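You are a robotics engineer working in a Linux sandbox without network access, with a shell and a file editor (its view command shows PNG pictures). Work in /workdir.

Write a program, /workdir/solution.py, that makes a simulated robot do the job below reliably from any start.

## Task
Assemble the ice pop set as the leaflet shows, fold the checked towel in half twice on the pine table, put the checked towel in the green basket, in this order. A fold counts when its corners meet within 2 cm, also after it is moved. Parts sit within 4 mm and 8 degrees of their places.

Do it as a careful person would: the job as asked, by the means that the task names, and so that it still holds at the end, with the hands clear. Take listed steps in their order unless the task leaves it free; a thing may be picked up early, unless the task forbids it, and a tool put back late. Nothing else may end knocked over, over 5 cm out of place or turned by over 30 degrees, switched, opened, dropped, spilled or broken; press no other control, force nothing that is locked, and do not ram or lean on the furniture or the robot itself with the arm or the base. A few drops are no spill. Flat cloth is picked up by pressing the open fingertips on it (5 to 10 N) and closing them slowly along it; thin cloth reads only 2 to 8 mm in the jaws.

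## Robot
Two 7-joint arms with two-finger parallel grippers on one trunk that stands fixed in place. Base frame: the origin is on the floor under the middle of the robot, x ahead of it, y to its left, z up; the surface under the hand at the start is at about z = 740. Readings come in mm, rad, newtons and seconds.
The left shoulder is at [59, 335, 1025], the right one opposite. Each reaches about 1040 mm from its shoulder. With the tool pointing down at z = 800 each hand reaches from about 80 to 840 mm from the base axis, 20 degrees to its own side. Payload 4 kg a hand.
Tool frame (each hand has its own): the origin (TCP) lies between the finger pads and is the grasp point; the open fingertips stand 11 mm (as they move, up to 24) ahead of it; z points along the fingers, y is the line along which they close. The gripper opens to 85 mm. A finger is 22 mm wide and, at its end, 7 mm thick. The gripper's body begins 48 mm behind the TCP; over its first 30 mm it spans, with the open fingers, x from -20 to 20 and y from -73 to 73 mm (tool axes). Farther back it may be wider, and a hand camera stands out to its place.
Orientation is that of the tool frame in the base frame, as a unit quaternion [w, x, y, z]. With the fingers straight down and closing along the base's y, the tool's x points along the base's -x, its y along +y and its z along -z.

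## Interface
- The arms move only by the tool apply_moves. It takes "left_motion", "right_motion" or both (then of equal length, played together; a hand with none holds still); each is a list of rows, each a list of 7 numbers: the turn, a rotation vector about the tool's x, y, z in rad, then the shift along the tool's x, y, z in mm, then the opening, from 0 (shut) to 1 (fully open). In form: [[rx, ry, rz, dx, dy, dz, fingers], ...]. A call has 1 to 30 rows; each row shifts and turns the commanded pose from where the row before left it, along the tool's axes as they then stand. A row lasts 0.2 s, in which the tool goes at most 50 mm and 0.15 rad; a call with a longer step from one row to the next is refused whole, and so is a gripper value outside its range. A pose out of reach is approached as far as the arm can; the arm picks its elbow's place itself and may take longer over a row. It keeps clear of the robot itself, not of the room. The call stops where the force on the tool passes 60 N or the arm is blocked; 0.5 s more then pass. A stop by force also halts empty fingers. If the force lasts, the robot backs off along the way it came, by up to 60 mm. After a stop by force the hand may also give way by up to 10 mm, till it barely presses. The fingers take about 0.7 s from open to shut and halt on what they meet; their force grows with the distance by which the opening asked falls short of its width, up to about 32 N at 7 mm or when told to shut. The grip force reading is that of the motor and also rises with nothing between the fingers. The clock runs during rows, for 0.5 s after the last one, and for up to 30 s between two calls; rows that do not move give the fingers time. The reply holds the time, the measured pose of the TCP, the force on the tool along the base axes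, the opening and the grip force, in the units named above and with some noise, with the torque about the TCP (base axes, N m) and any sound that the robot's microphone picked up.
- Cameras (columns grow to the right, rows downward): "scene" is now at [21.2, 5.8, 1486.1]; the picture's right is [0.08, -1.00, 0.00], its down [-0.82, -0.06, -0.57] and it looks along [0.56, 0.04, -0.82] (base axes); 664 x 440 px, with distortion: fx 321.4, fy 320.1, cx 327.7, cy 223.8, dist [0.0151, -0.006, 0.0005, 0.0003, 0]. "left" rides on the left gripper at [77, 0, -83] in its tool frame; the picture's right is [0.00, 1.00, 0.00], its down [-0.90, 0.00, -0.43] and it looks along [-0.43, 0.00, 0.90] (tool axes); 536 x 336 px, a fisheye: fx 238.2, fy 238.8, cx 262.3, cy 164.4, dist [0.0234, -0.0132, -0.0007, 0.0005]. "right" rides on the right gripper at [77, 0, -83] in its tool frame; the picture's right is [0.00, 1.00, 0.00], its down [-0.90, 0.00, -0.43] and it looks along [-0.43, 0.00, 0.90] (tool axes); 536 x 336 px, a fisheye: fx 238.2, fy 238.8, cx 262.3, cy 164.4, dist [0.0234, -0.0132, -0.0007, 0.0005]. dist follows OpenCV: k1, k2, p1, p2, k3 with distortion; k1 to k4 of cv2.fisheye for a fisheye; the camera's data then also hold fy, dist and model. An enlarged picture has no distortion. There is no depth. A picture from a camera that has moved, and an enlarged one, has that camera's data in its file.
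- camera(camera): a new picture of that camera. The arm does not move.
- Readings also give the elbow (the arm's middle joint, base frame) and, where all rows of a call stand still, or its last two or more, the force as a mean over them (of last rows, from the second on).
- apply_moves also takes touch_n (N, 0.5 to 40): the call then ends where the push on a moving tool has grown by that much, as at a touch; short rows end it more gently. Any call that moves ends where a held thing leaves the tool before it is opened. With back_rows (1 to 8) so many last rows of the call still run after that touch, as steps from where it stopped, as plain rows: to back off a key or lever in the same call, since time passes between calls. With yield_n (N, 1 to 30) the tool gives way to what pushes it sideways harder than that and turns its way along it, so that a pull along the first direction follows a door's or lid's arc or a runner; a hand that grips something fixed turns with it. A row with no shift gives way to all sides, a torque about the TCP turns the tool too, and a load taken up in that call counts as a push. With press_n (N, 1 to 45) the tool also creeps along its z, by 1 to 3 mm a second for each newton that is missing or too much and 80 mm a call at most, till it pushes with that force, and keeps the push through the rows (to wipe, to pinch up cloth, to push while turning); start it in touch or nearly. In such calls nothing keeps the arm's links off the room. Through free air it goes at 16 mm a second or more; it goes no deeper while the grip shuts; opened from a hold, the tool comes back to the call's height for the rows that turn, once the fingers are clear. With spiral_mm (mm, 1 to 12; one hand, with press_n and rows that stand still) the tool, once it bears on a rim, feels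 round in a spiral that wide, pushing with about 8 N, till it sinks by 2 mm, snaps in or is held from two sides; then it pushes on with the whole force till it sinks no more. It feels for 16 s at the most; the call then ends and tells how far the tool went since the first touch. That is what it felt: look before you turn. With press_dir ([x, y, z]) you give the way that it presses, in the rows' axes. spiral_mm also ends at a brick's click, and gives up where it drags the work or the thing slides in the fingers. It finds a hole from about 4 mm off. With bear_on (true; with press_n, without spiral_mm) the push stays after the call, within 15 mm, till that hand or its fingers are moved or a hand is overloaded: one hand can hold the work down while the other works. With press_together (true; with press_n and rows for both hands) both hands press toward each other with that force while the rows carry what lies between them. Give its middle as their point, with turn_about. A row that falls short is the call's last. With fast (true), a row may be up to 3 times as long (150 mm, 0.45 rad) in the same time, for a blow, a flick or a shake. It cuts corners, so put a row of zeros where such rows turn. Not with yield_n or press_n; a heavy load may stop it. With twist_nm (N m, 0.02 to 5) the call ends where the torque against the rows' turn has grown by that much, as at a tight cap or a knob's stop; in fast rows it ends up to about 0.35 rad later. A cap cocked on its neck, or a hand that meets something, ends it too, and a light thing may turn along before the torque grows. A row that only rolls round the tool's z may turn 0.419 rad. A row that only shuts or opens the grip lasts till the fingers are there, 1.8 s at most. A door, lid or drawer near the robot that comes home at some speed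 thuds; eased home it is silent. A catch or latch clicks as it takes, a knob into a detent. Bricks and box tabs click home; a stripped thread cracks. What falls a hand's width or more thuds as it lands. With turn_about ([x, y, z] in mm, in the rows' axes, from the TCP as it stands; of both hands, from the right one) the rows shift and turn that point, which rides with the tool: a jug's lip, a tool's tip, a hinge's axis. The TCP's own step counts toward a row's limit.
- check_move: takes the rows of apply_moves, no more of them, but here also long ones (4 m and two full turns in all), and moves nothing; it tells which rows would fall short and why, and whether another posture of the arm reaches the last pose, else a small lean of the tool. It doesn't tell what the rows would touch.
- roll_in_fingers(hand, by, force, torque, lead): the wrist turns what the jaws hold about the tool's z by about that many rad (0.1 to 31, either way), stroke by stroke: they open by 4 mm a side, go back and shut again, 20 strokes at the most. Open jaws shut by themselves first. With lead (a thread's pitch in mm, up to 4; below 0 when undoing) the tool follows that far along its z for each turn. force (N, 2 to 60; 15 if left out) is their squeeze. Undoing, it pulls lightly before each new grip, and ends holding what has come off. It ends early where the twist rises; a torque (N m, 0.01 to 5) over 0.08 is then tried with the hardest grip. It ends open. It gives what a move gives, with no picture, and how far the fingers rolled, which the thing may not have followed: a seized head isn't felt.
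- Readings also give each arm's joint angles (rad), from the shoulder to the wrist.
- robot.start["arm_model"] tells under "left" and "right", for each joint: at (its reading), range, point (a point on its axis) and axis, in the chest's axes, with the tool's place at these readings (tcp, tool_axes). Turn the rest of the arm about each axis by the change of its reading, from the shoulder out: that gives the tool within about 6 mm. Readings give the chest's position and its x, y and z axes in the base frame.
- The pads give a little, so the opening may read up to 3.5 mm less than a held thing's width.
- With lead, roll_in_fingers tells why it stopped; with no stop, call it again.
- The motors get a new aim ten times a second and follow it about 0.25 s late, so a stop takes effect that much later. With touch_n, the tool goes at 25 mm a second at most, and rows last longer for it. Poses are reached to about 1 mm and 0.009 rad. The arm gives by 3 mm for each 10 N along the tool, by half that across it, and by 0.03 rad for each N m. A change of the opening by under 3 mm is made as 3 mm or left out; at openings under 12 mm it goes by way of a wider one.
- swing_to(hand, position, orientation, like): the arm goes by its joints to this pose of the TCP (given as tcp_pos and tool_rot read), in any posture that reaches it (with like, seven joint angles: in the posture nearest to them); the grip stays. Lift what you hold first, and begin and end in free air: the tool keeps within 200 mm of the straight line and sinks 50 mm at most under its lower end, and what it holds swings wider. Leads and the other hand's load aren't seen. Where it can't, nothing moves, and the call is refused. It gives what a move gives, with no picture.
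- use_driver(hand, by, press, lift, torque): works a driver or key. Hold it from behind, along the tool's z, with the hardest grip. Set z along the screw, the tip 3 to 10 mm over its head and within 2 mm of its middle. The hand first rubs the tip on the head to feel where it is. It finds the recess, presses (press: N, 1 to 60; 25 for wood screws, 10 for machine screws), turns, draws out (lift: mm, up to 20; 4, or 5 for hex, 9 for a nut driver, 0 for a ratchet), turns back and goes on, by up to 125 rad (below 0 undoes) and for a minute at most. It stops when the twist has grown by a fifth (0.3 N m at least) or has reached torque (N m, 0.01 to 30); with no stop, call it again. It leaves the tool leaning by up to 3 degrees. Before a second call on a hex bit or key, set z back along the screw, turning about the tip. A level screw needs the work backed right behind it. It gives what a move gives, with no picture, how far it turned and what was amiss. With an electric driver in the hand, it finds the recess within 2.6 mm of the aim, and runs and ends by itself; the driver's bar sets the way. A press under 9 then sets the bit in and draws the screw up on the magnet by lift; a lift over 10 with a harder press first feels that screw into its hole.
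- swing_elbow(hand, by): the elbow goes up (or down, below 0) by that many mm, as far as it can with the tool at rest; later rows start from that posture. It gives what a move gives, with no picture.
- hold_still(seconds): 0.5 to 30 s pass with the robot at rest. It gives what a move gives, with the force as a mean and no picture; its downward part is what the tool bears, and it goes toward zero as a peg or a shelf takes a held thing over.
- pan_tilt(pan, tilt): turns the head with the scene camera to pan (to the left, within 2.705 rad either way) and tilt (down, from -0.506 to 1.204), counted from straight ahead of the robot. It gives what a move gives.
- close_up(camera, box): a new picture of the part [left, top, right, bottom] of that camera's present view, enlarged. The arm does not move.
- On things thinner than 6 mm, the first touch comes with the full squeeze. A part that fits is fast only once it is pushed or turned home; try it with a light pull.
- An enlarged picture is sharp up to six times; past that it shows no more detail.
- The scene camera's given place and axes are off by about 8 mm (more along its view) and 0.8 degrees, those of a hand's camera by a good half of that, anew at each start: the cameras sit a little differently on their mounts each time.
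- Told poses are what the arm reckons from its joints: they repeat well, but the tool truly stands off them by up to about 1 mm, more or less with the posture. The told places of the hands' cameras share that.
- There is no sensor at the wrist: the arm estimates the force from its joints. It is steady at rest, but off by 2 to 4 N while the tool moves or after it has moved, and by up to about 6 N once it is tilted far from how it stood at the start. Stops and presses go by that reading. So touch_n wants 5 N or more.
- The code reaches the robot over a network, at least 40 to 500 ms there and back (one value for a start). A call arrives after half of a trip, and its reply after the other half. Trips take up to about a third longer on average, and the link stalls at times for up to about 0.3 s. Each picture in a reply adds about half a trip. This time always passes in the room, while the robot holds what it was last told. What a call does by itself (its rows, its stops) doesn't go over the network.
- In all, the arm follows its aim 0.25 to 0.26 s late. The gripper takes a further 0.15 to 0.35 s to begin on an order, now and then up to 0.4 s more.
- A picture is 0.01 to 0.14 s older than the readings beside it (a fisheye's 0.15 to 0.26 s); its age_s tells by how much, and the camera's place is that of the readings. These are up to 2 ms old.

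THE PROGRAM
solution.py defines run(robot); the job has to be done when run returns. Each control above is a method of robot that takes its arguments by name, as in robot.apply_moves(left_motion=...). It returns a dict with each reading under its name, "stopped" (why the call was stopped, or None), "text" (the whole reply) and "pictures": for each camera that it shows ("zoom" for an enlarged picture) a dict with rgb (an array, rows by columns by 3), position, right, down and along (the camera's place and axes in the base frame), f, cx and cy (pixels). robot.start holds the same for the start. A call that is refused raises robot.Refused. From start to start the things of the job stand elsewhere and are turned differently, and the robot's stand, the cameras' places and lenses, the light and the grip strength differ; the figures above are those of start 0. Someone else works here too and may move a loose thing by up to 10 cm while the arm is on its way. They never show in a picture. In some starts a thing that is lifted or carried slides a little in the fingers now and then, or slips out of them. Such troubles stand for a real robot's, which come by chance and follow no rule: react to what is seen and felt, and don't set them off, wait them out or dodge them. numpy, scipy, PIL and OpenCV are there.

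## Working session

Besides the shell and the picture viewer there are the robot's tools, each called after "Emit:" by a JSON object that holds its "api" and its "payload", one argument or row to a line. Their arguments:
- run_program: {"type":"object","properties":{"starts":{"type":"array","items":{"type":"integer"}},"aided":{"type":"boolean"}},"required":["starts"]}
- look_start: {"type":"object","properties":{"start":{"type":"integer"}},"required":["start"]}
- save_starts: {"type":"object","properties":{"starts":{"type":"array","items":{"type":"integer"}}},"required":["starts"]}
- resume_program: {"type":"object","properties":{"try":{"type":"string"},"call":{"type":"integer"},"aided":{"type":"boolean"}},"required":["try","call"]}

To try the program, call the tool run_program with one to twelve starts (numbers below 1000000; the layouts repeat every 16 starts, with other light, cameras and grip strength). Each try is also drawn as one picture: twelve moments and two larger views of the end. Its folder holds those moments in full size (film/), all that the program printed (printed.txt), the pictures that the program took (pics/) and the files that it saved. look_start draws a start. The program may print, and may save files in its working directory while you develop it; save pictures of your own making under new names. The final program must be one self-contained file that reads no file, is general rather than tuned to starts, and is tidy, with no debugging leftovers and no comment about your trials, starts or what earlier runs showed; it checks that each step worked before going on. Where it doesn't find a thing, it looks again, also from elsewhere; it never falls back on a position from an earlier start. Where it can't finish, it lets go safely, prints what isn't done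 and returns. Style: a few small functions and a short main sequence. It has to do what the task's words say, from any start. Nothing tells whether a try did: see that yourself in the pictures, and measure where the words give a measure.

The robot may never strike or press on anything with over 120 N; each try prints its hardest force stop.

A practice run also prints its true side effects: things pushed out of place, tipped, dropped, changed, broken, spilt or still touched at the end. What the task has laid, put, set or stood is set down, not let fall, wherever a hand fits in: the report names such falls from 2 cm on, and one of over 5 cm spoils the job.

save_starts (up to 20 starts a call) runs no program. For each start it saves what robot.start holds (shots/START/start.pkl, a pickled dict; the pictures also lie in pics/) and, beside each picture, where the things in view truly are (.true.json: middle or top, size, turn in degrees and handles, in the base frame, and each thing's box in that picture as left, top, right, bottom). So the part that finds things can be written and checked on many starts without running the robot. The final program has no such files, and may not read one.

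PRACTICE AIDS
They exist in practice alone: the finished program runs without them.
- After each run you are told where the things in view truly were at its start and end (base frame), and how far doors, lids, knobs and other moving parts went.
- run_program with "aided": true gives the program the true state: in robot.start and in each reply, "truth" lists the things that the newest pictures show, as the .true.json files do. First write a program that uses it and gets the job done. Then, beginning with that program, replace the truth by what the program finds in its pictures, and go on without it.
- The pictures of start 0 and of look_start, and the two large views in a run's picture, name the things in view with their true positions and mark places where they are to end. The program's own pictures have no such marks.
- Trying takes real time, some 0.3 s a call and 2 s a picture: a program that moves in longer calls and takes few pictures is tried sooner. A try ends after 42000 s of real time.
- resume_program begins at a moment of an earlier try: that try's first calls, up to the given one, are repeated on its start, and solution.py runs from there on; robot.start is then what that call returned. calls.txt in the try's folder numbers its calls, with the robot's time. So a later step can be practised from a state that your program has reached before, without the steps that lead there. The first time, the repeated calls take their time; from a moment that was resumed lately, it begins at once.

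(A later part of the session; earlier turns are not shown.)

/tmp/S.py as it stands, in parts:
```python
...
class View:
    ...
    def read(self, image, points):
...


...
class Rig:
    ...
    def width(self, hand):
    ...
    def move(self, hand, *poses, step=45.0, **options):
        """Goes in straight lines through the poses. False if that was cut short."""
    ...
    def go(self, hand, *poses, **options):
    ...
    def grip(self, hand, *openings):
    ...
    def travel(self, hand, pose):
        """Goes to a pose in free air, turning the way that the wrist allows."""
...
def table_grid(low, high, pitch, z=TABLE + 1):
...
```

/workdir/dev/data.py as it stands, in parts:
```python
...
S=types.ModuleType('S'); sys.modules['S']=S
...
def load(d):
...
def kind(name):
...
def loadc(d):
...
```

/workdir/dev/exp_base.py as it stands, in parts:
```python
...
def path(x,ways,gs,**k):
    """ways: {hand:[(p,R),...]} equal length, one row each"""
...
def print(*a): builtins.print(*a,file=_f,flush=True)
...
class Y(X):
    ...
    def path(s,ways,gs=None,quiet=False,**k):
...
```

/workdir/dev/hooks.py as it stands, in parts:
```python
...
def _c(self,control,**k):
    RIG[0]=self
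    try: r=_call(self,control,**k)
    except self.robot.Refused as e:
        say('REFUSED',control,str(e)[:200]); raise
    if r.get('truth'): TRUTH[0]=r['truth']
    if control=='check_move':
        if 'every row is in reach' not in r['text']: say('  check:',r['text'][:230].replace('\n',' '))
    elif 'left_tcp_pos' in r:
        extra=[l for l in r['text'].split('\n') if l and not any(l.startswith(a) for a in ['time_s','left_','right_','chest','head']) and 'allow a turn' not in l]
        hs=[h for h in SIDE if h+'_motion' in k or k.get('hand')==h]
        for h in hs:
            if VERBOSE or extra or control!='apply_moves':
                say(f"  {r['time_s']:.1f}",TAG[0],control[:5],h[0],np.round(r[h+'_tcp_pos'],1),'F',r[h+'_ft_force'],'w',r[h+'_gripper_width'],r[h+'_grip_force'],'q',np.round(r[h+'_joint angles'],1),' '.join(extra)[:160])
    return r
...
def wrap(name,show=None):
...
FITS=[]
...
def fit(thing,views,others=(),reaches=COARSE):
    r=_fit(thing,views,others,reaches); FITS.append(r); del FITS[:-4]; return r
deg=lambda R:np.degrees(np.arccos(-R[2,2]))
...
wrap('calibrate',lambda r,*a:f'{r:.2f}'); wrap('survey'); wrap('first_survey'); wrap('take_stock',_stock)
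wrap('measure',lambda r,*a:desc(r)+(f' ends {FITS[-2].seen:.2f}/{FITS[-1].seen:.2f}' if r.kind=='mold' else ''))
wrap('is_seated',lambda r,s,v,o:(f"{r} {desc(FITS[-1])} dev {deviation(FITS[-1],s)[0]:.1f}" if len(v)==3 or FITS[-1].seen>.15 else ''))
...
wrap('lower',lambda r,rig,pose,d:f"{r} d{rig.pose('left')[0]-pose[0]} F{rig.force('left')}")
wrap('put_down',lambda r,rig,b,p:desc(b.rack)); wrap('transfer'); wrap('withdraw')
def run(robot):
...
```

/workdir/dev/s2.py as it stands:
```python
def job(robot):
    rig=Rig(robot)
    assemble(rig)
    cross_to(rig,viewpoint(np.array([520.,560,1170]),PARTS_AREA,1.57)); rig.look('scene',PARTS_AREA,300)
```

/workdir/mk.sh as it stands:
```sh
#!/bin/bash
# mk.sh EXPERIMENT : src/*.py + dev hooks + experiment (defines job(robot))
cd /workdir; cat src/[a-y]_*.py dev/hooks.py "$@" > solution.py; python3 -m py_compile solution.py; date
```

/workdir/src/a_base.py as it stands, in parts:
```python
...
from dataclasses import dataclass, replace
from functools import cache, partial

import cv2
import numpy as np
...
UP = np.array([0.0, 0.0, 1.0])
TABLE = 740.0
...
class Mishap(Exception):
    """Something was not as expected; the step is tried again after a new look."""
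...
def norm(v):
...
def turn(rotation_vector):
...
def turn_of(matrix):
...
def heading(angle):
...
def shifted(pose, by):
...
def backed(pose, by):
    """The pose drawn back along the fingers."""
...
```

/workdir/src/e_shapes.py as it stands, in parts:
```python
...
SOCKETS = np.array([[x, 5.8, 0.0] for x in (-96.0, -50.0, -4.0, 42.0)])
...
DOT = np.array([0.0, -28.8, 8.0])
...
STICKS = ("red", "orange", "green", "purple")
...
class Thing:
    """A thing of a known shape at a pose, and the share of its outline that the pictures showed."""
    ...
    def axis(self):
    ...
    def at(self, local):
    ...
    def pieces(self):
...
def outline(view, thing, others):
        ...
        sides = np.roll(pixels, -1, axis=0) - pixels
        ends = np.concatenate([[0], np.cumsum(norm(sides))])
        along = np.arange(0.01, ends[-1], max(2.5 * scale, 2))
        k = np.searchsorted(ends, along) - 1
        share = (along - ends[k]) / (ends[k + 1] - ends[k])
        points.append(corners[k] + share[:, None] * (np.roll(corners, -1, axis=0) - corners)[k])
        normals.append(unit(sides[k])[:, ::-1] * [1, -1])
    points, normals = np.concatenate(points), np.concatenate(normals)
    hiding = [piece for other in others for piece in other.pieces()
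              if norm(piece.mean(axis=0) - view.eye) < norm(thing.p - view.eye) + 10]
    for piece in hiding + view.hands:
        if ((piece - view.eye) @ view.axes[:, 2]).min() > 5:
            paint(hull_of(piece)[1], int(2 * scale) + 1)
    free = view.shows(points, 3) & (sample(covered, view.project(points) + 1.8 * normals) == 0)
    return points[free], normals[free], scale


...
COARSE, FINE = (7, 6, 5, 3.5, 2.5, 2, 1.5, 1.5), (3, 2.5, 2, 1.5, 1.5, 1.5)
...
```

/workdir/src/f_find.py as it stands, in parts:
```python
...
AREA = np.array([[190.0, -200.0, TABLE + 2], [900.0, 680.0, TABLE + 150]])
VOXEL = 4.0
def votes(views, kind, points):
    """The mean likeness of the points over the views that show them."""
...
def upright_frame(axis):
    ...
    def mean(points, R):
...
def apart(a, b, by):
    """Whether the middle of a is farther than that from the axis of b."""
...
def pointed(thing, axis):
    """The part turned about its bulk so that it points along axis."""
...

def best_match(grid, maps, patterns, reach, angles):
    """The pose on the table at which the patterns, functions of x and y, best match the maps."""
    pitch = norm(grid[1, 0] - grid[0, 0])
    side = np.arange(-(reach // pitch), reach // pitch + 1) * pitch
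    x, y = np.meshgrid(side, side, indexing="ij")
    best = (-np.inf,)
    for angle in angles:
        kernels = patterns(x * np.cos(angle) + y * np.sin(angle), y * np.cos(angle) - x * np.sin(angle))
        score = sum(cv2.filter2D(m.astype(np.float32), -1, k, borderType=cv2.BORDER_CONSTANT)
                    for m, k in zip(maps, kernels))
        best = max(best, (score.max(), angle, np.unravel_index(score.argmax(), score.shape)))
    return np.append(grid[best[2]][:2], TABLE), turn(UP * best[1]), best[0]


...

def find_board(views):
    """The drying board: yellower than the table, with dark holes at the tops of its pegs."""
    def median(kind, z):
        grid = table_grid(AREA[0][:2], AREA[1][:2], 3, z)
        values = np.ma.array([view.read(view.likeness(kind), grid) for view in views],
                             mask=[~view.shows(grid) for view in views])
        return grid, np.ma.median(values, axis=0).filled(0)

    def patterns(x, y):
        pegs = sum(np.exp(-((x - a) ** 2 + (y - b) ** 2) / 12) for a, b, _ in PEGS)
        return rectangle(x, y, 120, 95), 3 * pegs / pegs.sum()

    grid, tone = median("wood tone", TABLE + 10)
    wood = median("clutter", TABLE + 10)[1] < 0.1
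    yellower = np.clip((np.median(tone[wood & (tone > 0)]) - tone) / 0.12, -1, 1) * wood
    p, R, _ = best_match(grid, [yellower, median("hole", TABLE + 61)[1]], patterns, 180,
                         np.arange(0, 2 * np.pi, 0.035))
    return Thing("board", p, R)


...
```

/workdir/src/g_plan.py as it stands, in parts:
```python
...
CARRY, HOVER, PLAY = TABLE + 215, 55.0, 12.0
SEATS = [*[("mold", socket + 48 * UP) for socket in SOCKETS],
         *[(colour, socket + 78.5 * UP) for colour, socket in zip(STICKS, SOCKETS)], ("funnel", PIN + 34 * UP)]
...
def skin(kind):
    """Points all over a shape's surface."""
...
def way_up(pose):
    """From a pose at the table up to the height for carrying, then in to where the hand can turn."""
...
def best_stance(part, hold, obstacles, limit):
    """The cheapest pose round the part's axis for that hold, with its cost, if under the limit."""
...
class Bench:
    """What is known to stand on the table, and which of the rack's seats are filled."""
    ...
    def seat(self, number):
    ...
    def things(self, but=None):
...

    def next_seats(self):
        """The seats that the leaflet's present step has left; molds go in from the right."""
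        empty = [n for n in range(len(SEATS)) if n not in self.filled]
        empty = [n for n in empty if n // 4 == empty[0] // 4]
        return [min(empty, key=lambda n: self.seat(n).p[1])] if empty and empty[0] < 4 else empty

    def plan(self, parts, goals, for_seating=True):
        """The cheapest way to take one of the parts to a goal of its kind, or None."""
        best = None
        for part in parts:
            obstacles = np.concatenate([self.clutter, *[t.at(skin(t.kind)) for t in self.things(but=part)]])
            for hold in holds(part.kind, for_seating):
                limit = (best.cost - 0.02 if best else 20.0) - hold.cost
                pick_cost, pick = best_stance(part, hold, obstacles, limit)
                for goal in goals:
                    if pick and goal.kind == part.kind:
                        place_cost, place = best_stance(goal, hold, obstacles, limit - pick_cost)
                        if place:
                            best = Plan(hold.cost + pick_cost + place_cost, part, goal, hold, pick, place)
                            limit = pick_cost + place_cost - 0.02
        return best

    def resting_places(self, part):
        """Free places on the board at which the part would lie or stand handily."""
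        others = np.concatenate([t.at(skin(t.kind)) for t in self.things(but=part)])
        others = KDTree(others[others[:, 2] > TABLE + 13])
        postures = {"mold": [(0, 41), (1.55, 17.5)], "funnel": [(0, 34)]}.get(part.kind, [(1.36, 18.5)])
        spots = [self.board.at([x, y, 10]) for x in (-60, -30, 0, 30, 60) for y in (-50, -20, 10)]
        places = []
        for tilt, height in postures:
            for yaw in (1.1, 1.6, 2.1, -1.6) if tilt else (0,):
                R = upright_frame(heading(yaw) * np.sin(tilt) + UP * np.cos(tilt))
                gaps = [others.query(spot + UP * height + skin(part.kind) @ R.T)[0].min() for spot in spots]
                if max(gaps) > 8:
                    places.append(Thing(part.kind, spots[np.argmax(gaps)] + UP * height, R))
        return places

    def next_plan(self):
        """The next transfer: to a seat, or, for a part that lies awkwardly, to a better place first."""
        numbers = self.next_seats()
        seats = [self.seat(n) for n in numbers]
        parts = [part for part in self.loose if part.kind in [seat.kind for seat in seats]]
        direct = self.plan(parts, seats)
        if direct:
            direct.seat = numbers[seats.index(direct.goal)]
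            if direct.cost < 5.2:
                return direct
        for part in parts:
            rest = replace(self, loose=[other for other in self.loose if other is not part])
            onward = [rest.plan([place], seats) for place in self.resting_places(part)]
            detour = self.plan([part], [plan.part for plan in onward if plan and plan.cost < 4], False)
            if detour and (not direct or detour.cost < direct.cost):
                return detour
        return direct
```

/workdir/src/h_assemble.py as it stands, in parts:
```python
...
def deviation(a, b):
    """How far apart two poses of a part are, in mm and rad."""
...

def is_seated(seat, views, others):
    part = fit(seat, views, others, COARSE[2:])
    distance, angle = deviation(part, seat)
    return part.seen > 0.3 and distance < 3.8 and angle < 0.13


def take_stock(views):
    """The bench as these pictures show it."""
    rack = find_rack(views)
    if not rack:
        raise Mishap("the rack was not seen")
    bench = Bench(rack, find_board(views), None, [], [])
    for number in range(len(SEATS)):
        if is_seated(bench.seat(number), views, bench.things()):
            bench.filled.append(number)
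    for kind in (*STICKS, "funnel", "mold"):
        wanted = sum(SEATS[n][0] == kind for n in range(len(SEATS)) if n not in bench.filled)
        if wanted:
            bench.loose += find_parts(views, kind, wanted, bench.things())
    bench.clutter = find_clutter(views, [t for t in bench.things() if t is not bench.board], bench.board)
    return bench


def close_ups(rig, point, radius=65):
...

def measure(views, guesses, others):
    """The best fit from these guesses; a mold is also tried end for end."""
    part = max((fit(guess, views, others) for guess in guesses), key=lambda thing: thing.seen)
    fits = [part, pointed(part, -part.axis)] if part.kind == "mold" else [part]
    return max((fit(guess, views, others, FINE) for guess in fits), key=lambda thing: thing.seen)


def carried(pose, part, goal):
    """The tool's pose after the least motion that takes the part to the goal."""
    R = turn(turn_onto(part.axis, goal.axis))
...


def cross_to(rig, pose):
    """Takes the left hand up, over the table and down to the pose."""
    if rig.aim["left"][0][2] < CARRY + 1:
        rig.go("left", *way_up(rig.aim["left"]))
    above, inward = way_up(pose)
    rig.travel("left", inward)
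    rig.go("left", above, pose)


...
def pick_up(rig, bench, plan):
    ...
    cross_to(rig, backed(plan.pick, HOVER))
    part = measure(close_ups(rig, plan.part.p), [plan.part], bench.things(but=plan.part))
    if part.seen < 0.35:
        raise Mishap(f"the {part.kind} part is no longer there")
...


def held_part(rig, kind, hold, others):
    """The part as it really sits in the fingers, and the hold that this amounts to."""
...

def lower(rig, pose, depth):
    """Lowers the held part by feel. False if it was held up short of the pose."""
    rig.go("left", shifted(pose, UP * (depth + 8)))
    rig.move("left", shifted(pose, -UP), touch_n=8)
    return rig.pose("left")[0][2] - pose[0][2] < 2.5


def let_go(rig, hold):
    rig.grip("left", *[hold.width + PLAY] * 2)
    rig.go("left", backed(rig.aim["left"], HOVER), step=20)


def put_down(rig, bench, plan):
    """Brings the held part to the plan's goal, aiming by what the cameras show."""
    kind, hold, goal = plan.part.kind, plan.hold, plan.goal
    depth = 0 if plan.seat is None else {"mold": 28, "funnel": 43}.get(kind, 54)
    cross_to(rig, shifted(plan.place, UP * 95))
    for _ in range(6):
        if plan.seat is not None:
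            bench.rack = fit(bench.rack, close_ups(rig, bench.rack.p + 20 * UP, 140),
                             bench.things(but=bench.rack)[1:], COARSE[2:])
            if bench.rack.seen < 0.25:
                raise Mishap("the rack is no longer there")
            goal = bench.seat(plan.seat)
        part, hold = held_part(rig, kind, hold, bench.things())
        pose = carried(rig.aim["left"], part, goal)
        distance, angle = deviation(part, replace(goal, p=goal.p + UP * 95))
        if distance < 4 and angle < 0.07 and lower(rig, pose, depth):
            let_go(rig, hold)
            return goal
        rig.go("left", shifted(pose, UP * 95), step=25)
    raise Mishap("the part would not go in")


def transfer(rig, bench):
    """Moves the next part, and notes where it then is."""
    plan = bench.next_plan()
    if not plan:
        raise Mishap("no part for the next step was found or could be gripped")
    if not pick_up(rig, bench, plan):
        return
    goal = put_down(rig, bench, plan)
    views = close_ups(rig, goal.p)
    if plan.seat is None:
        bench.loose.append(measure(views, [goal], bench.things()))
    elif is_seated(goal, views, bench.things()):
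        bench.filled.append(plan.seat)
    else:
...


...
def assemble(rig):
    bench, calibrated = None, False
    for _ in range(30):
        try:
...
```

View /workdir/pics/a.png

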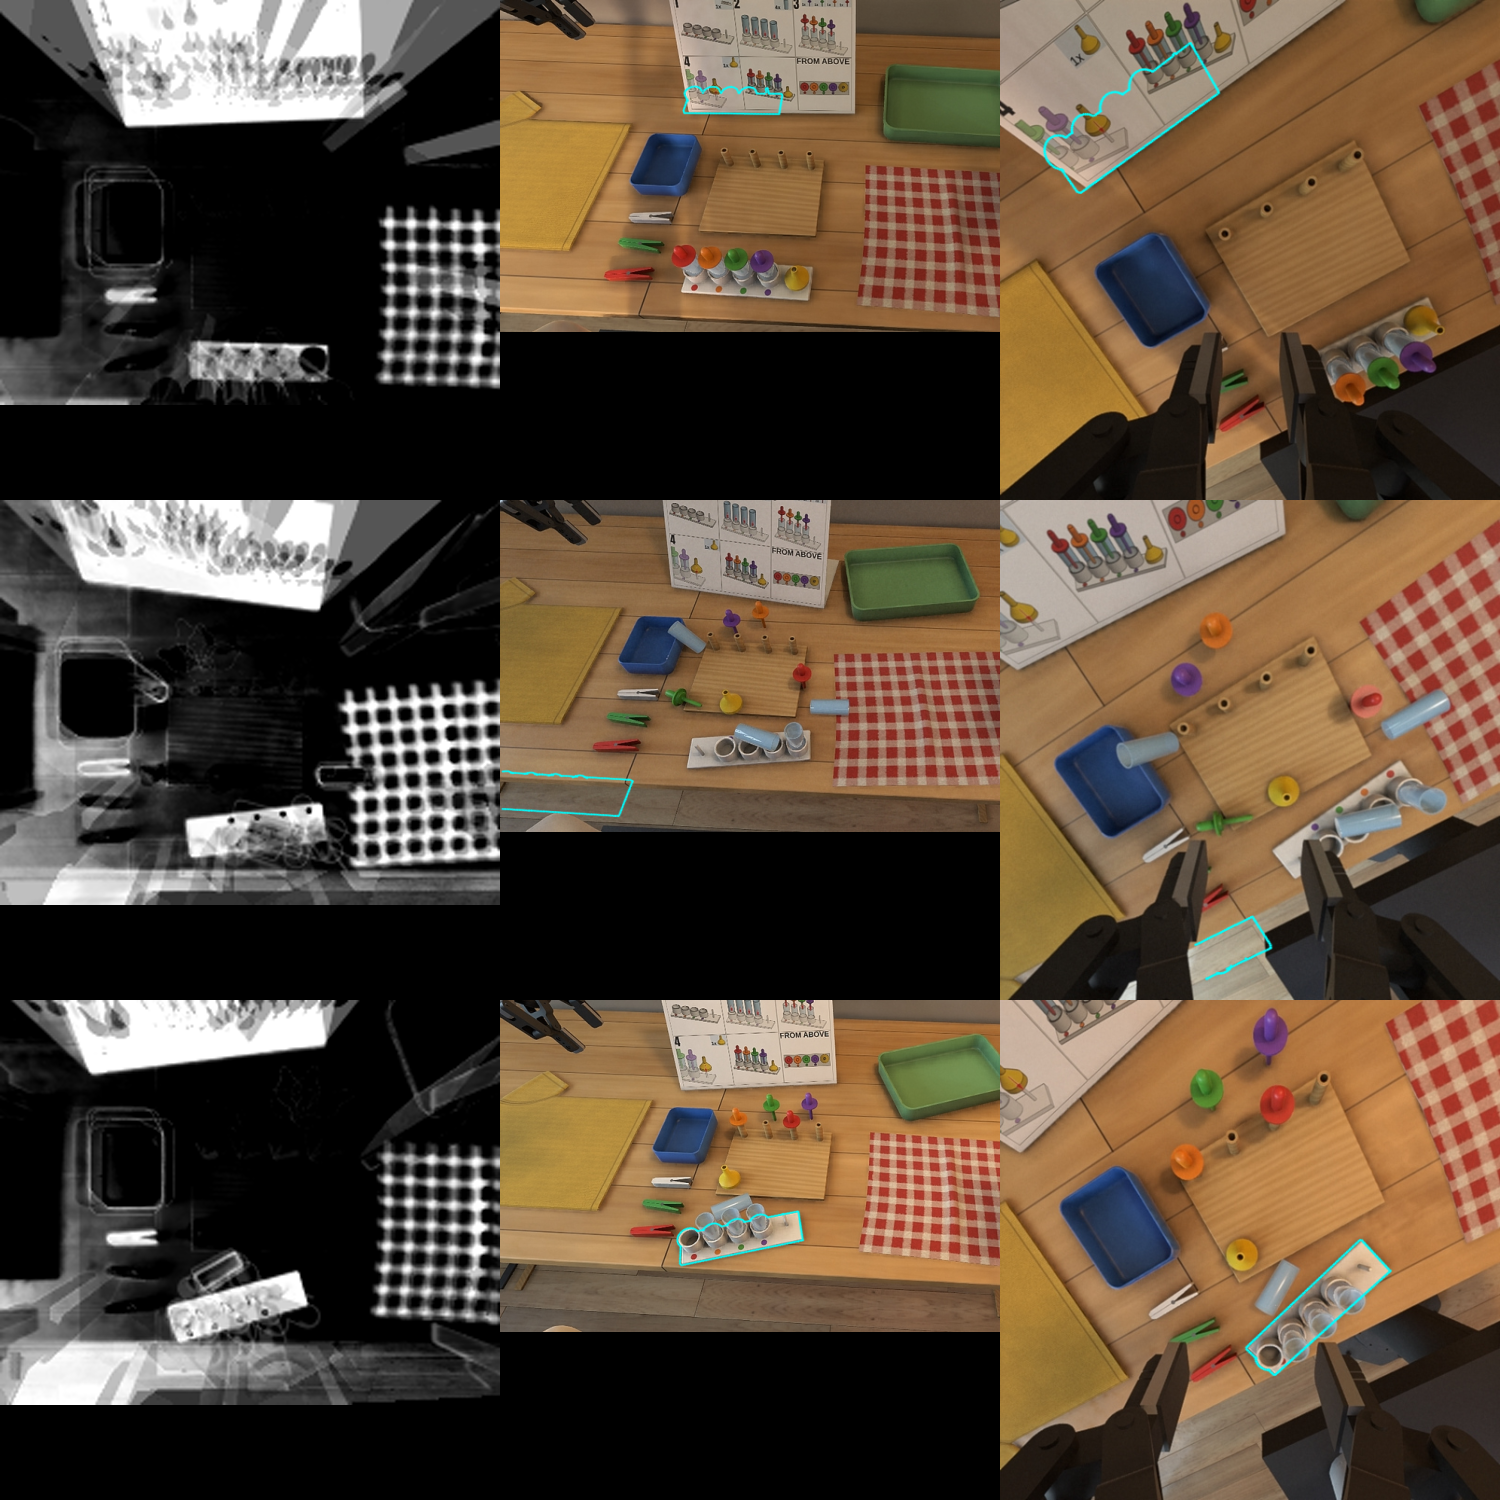

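```bash
cd /workdir; python3 - <<'E'
import pickle
s=pickle.load(open('shots/0/start.pkl','rb'))
for h in('left','right'): print([j['range'] for j in s['arm_model'][h]['joints']] if 'joints' in s['arm_model'][h] else s['arm_model'][h].keys())
E
python3 - <<'E'
s=open('src/e_shapes.py').read()
s=s.replace('''    hiding = [piece for other in others for piece in other.pieces()
              if norm(piece.mean(axis=0) - view.eye) < norm(thing.p - view.eye) + 10]
''','''    hiding = [piece for other in others for piece in other.pieces() if piece[-1, 2] + piece[0, 2] > 2 * TABLE + 14
              and norm(piece.mean(axis=0) - view.eye) < norm(thing.p - view.eye) + 25]
''')
open('src/e_shapes.py','w').write(s)

s=open('src/f_find.py').read()
old=s[s.index('def best_match('):s.index('def find_board(')]
new='''def best_matches(grid, maps, patterns, reach, angles):
    """The poses on the table at which the patterns, functions of x and y, match the maps; best first."""
    pitch = norm(grid[1, 0] - grid[0, 0])
    side = np.arange(-(reach // pitch), reach // pitch + 1) * pitch
    x, y = np.meshgrid(side, side, indexing="ij")
    scores = np.zeros((len(angles), *grid.shape[:2]), np.float32)
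    for score, angle in zip(scores, angles):
        kernels = patterns(x * np.cos(angle) + y * np.sin(angle), y * np.cos(angle) - x * np.sin(angle))
        score += sum(cv2.filter2D(m.astype(np.float32), -1, k) for m, k in zip(maps, kernels))
    best = scores.max(axis=0)
    peaks = np.argwhere(best == ndimage.maximum_filter(best, int(100 / pitch)))
    for i, j in sorted(peaks, key=lambda cell: -best[tuple(cell)]):
        yield np.append(grid[i, j, :2], TABLE), turn(UP * angles[scores[:, i, j].argmax()])


def rectangle(x, y, half_length, half_width, surround=1.0):
    """A pattern that adds up what is inside a rectangle, less what is just around it."""
    beyond = np.maximum(abs(x) - half_length, abs(y) - half_width)
    inside, around = beyond < 0, (beyond > 2) & (beyond < 18)
    return inside / inside.sum() - surround * around / around.sum()


def find_rack(views):
    """The rack, or None. Its coloured dots tell its ends apart."""
    def dots(rack):
        return sum(votes(views, colour, rack.at([socket + DOT]))[0] for colour, socket in zip(STICKS, SOCKETS))

    grid = table_grid(AREA[0][:2], AREA[1][:2], VOXEL, TABLE + 8)
    matches = best_matches(grid, [votes(views, "rack", grid)], lambda x, y: [rectangle(x, y, 120, 32, 1.4)],
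                           150, np.arange(0, np.pi, 0.05))
    racks = [max((fit(Thing("rack", p, R * [end, end, 1]), views) for end in (1, -1)), key=dots)
             for p, R in islice(matches, 4)]
    rack = max(racks, key=lambda rack: rack.seen + 0.15 * dots(rack))
    return rack if dots(rack) > 0.4 and rack.seen > 0.25 else None


'''
s=s.replace(old,new)
s=s.replace('''    p, R, _ = best_match(grid, [yellower, median("hole", TABLE + 61)[1]], patterns, 180,
                         np.arange(0, 2 * np.pi, 0.035))
    return Thing("board", p, R)''','''    maps = [yellower, median("hole", TABLE + 61)[1]]
    return Thing("board", *next(best_matches(grid, maps, patterns, 180, np.arange(0, 2 * np.pi, 0.035))))''')
open('src/f_find.py','w').write(s)
s=open('src/a_base.py').read()
s=s.replace("from functools import cache, partial\n","from functools import cache, partial\nfrom itertools import islice\n")
open('src/a_base.py','w').write(s)

s=open('src/g_plan.py').read()
s=s.replace('''            obstacles = np.concatenate([self.clutter, *[t.at(skin(t.kind)) for t in self.things(but=part)]])
''','''            obstacles = self.obstacles(but=part)
''').replace('''    def next_seats(self):''','''    def obstacles(self, but=None):
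        return np.concatenate([self.clutter, *[thing.at(skin(thing.kind)) for thing in self.things(but)]])

    def next_seats(self):''')
old=s[s.index('    def resting_places('):s.index('    def next_plan(')]
new='''    def free_spot(self, points, but=None):
        """The spot on the board where points given from it have most room, and that room."""
        others = self.obstacles(but)
        others = KDTree(others[others[:, 2] > TABLE + 13])
        spots = [self.board.at([x, y, 10]) for x in (-60, -30, 0, 30, 60) for y in (-50, -20, 10)]
        return max(((spot, others.query(spot + points)[0].min()) for spot in spots), key=lambda pair: pair[1])

    def resting_places(self, part):
        """Free places on the board at which the part would lie or stand handily."""
        places = []
        for tilt, height in {"mold": [(0, 41), (1.55, 17.5)], "funnel": [(0, 34)]}.get(part.kind, [(1.36, 18.5)]):
            for yaw in (1.1, 1.6, 2.1, -1.6) if tilt else (0,):
                R = upright_frame(heading(yaw) * np.sin(tilt) + UP * np.cos(tilt))
                spot, room = self.free_spot(UP * height + skin(part.kind) @ R.T, but=part)
                if room > 8:
                    places.append(Thing(part.kind, spot + UP * height, R))
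        return places

'''
s=s.replace(old,new)
open('src/g_plan.py','w').write(s)

s=open('src/h_assemble.py').read()
old=s[s.index('def is_seated('):s.index('    for kind in (*STICKS')]
new='''def is_seated(seat, views, others):
    part = fit(seat, views, others, COARSE[2:])
    distance, angle = deviation(part, seat)
    return part.seen > (0.2 if seat.kind == "mold" else 0.28) and distance < 4 and angle < 0.13


def take_stock(views):
    """The bench as these pictures show it."""
    rack = find_rack(views)
    if not rack:
        raise Mishap("the rack was not seen")
    bench = Bench(rack, find_board(views), None, [], [])
    for number in reversed(range(len(SEATS))):
        under_stick = number < 4 and number + 4 in bench.filled
        if under_stick or is_seated(bench.seat(number), views, bench.things()):
            bench.filled.append(number)
'''
s=s.replace(old,new)
old=s[s.index('def measure('):s.index('def carried(')]
new='''def measure(views, guesses, others):
    """The fit from the first guess, unless that from another is clearly better."""
    fits = [fit(fit(guess, views, others), views, others, FINE) for guess in guesses]
    return max(fits, key=lambda thing: thing.seen + 0.06 * (thing is fits[0]))


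'''
s=s.replace(old,new)
s=s.replace('''    part = measure(close_ups(rig, plan.part.p), [plan.part], bench.things(but=plan.part))
''','''    guesses = [plan.part, pointed(plan.part, -plan.part.axis)] if plan.part.kind == "mold" else [plan.part]
    part = measure(close_ups(rig, plan.part.p), guesses, bench.things(but=plan.part))
''')
old=s[s.index('def lower('):s.index('def transfer(')]
new='''def lower(rig, pose, depth):
    """Lowers the held part by feel over the last depth mm. False if it was held up short of the pose."""
    rig.go("left", way_up(pose)[0], shifted(pose, UP * (depth + 8)))
    rig.move("left", shifted(pose, -UP), touch_n=8)
    return rig.pose("left")[0][2] - pose[0][2] < 2.5


def track_rack(rig, bench):
    views = close_ups(rig, bench.rack.p + 20 * UP, 140)
    bench.rack = fit(bench.rack, views, bench.things(but=bench.rack), COARSE[2:])
    if bench.rack.seen < 0.25:
        raise Mishap("the rack is no longer there")


def put_down(rig, bench, plan):
    """Brings the held part to the plan's goal, aiming by what the cameras show of it over bare wood."""
    hold, goal, place = plan.hold, plan.goal, plan.place
    depth = 0 if plan.seat is None else {"mold": 28, "funnel": 43}.get(goal.kind, 54)
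    for _ in range(4):
        cross_to(rig, way_up(shifted(place, [85, 0, 0]))[1])
        if plan.seat is not None:
            track_rack(rig, bench)
            goal = bench.seat(plan.seat)
        part, hold = held_part(rig, goal.kind, hold, bench.things())
        pose = carried(rig.aim["left"], part, goal)
        if norm(pose[0] - place[0]) > 7 or norm(turn_of(pose[1].T @ place[1])) > 0.12:
            place = best_stance(goal, hold, bench.obstacles(), 20)[1]
            if not place:
                break
        elif lower(rig, pose, depth):
            rig.grip("left", *[hold.width + PLAY] * 2)
            rig.go("left", backed(rig.aim["left"], HOVER), step=20)
            return goal
    raise Mishap("the part would not go in")


def set_aside(rig, bench):
    """Lowers whatever the left hand still holds onto a free spot of the board."""
    if 3 < rig.width("left") > rig.opening["left"] + 1.5:
        spot, R = bench.free_spot(20 * UP)[0], rig.aim["left"][1]
        rig.move("left", way_up(rig.aim["left"])[0], way_up((spot, R))[0])
        rig.move("left", (spot + 15 * UP, R), touch_n=8)


'''
s=s.replace(old,new)
s=s.replace('''    goal = put_down(rig, bench, plan)
    views''','''    try:
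        goal = put_down(rig, bench, plan)
    except Mishap:
        set_aside(rig, bench)
        raise
    views''')
s=s.replace('''    above, inward = way_up(pose)
    rig.travel("left", inward)
    rig.go("left", above, pose)''','''    above, inward = way_up(pose)
    rig.travel("left", inward)
    if norm(pose[0] - inward[0]) > 1:
        rig.go("left", above, pose)''')
open('src/h_assemble.py','w').write(s)
s=open('dev/hooks.py').read()
s=s.replace("""+(f' ends {FITS[-2].seen:.2f}/{FITS[-1].seen:.2f}' if r.kind=='mold' else ''))""","""+' '+'/'.join(f'{t.seen*100:.0f}' for t in FITS[-2*len(a[1]):][1::2]))""").replace("del FITS[:-4]","del FITS[:-14]")
s=s.replace("wrap('transfer');","wrap('transfer'); wrap('track_rack'); wrap('set_aside');")
s=s.replace("""if l and not any(l.startswith(a) for a in ['time_s','left_','right_','chest','head']) and 'allow a turn' not in l]""","""if l and not any(l.startswith(a) for a in ['time_s','left_','right_','chest','head','stops so far']) and 'allow a turn' not in l and not(TAG[0]=='lower' and 'as much as was asked' in l)]""")
open('dev/hooks.py','w').write(s)
E
cat > dev/t_stock.py <<'E'
import sys,time; sys.path.insert(0,'/workdir/dev')
from data import *
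_f=S.fit; last=[None]
def f(*a,**k): last[0]=_f(*a,**k); return last[0]
_s=S.is_seated; out=[]
def s(seat,v,o):
    S.fit=f; r=_s(seat,v,o); S.fit=_f; d=S.deviation(last[0],seat); out.append(f"{'*' if r else ''}{seat.kind[0]}{last[0].seen*100:.0f}/{d[0]:.0f}"); return r
S.is_seated=s
for d in sys.argv[1:]:
    V=loadc(d); I=[i for i,v in enumerate(V) if v.tag=='survey']
    for k in list(range(0,len(I),6))[:8:(1 if len(I)<50 else 1)]:
        if '45' in d and k>6: break
        A=[V[i] for i in I[k:k+6]]; t0=time.time(); out.clear()
        try: B=S.take_stock(A)
        except S.Mishap as e: print(d[-2:],k,e); continue
        print(d[-2:],k,f'{time.time()-t0:.0f}s',B.rack.p[:2].round(),round(B.rack.seen,2),B.board.p[:2],' '.join(out),'|',' '.join(f'{t.kind[:2]}{t.seen*100:.0f}t{np.degrees(np.arccos(t.axis[2])):.0f}' for t in B.loose),flush=True)
E
export OMP_NUM_THREADS=1 OPENBLAS_NUM_THREADS=1; python3 dev/t_stock.py runs/011_start35 > /tmp/o1 & python3 dev/t_stock.py runs/011_start{36,45,41} >/tmp/o2; wait; cat /tmp/o1 /tmp/o2
```

```text
dict_keys(['at', 'range', 'point', 'axis', 'slides', 'tcp', 'tool_axes'])
dict_keys(['at', 'range', 'point', 'axis', 'slides', 'tcp', 'tool_axes'])
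35 0 13s [264. 206.] 0.67 [451. 220.] f0/0 p0/0 g1/2 o5/4 r0/0 m3/1 m9/2 m8/3 m12/4 | re80t89 or68t0 gr82t90 pu82t1 fu72t1 mo87t1 mo87t1 mo86t0 mo83t0
35 6 13s [265. 208.] 0.6 [451. 220.] f0/0 p0/0 g1/2 o5/2 r0/0 *m72/1 m7/1 m6/1 m11/4 | re79t89 or70t1 gr82t90 pu81t1 fu72t1 mo84t0 mo84t0 mo80t0
35 12 14s [264. 208.] 0.63 [451. 220.] f0/0 p0/0 g1/2 o4/5 r0/0 *m72/1 m7/2 m8/2 m5/4 | re79t89 or70t1 gr82t90 pu82t0 fu72t1 mo88t89 mo84t0 mo82t0
35 18 14s [265. 209.] 0.56 [451. 220.] f0/0 p0/0 g1/2 o6/5 r0/0 *m68/2 *m55/1 m5/1 m13/4 | re78t89 or69t0 gr81t90 pu82t0 fu72t1 mo87t88 mo81t0
35 24 13s [263. 219.] 0.53 [451. 220.] f0/0 p0/0 g1/1 o1/3 r0/0 *m67/1 *m54/1 *m53/2 m6/1 | re77t89 or69t0 gr80t90 pu82t0 fu69t0 mo87t88
35 30 3s [262. 222.] 0.44 [451. 220.] *f69/3 *p54/1 *g53/2 *o46/2 *r46/1 | 
35 36 3s [262. 221.] 0.44 [451. 220.] *f70/2 *p54/1 *g54/1 *o48/2 *r48/1 | 
36 0 13s [360. 258.] 0.79 [550. 220.] f0/0 p0/0 g0/0 o0/1 r1/2 m8/3 m12/3 m9/5 m8/2 | re83t1 or75t3 gr80t1 pu79t0 fu74t1 mo85t0 mo85t1 mo84t0 mo84t1
36 6 13s [360. 259.] 0.69 [550. 220.] f0/0 p0/0 g0/0 o1/1 r1/2 *m66/3 m15/4 m9/4 m8/2 | re81t1 or75t3 gr79t1 pu78t0 fu71t1 mo86t0 mo82t89 mo82t0
36 12 13s [360. 259.] 0.63 [550. 220.] f0/0 p0/0 g0/0 o0/2 r1/2 *m67/3 *m52/2 *m50/3 m7/2 | re81t1 or73t3 gr78t1 pu76t1 fu74t0 mo91t88
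45 0 13s [318. 228.] 0.72 [490. 265.] f0/0 p0/0 g0/0 o0/2 r2/4 m6/3 m7/1 m5/1 m6/2 | re71t1 or80t0 gr80t90 pu78t1 fu69t2 mo82t1 mo81t1 mo80t88 mo71t38
45 6 21s [318. 228.] 0.65 [490. 265.] f0/0 p0/0 g0/0 o0/0 r0/1 m6/3 m9/4 m11/3 *m78/1 | re73t2 or83t0 gr78t90 pu81t1 fu75t1 mo84t87 mo67t38 mo49t90
41 0 13s [296. 291.] 0.71 [493. 280.] f0/0 p1/1 g1/3 o0/2 r0/0 m5/3 m12/3 m8/1 m5/2 | re72t1 or71t116 gr82t91 pu80t116 fu65t2 mo86t1 mo85t0 mo84t0 mo84t0
```

```bash
cd /workdir; python3 - <<'E'
import pickle
s=pickle.load(open('shots/0/start.pkl','rb'))
for h in('left','right'): print(s['arm_model'][h]['range'])
s=open('src/h_assemble.py').read()
s=s.replace('''    distance, angle = deviation(part, seat)
    return part.seen > (0.2 if seat.kind == "mold" else 0.28) and distance < 4 and angle < 0.13''','''    distance, angle = deviation(part, seat)
    return part.seen > 0.22 and distance < 5.5 and abs(part.p[2] - seat.p[2]) < 3.8 and angle < 0.13''')
open('src/h_assemble.py','w').write(s)
E
./mk.sh dev/s2.py; sed -i 's/^    for _ in range(30):$/    for _ in range(17):/' solution.py
```

```text
[[-3.05433, 3.05433], [-2.19911, 2.19911], [-3.05433, 3.05433], [0.03491, 2.53073], [-3.05433, 3.05433], [-2.04204, 2.04204], [-3.05433, 3.05433]]
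[[-3.05433, 3.05433], [-2.19911, 2.19911], [-3.05433, 3.05433], [0.03491, 2.53073], [-3.05433, 3.05433], [-2.04204, 2.04204], [-3.05433, 3.05433]]
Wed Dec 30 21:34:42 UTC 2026
```

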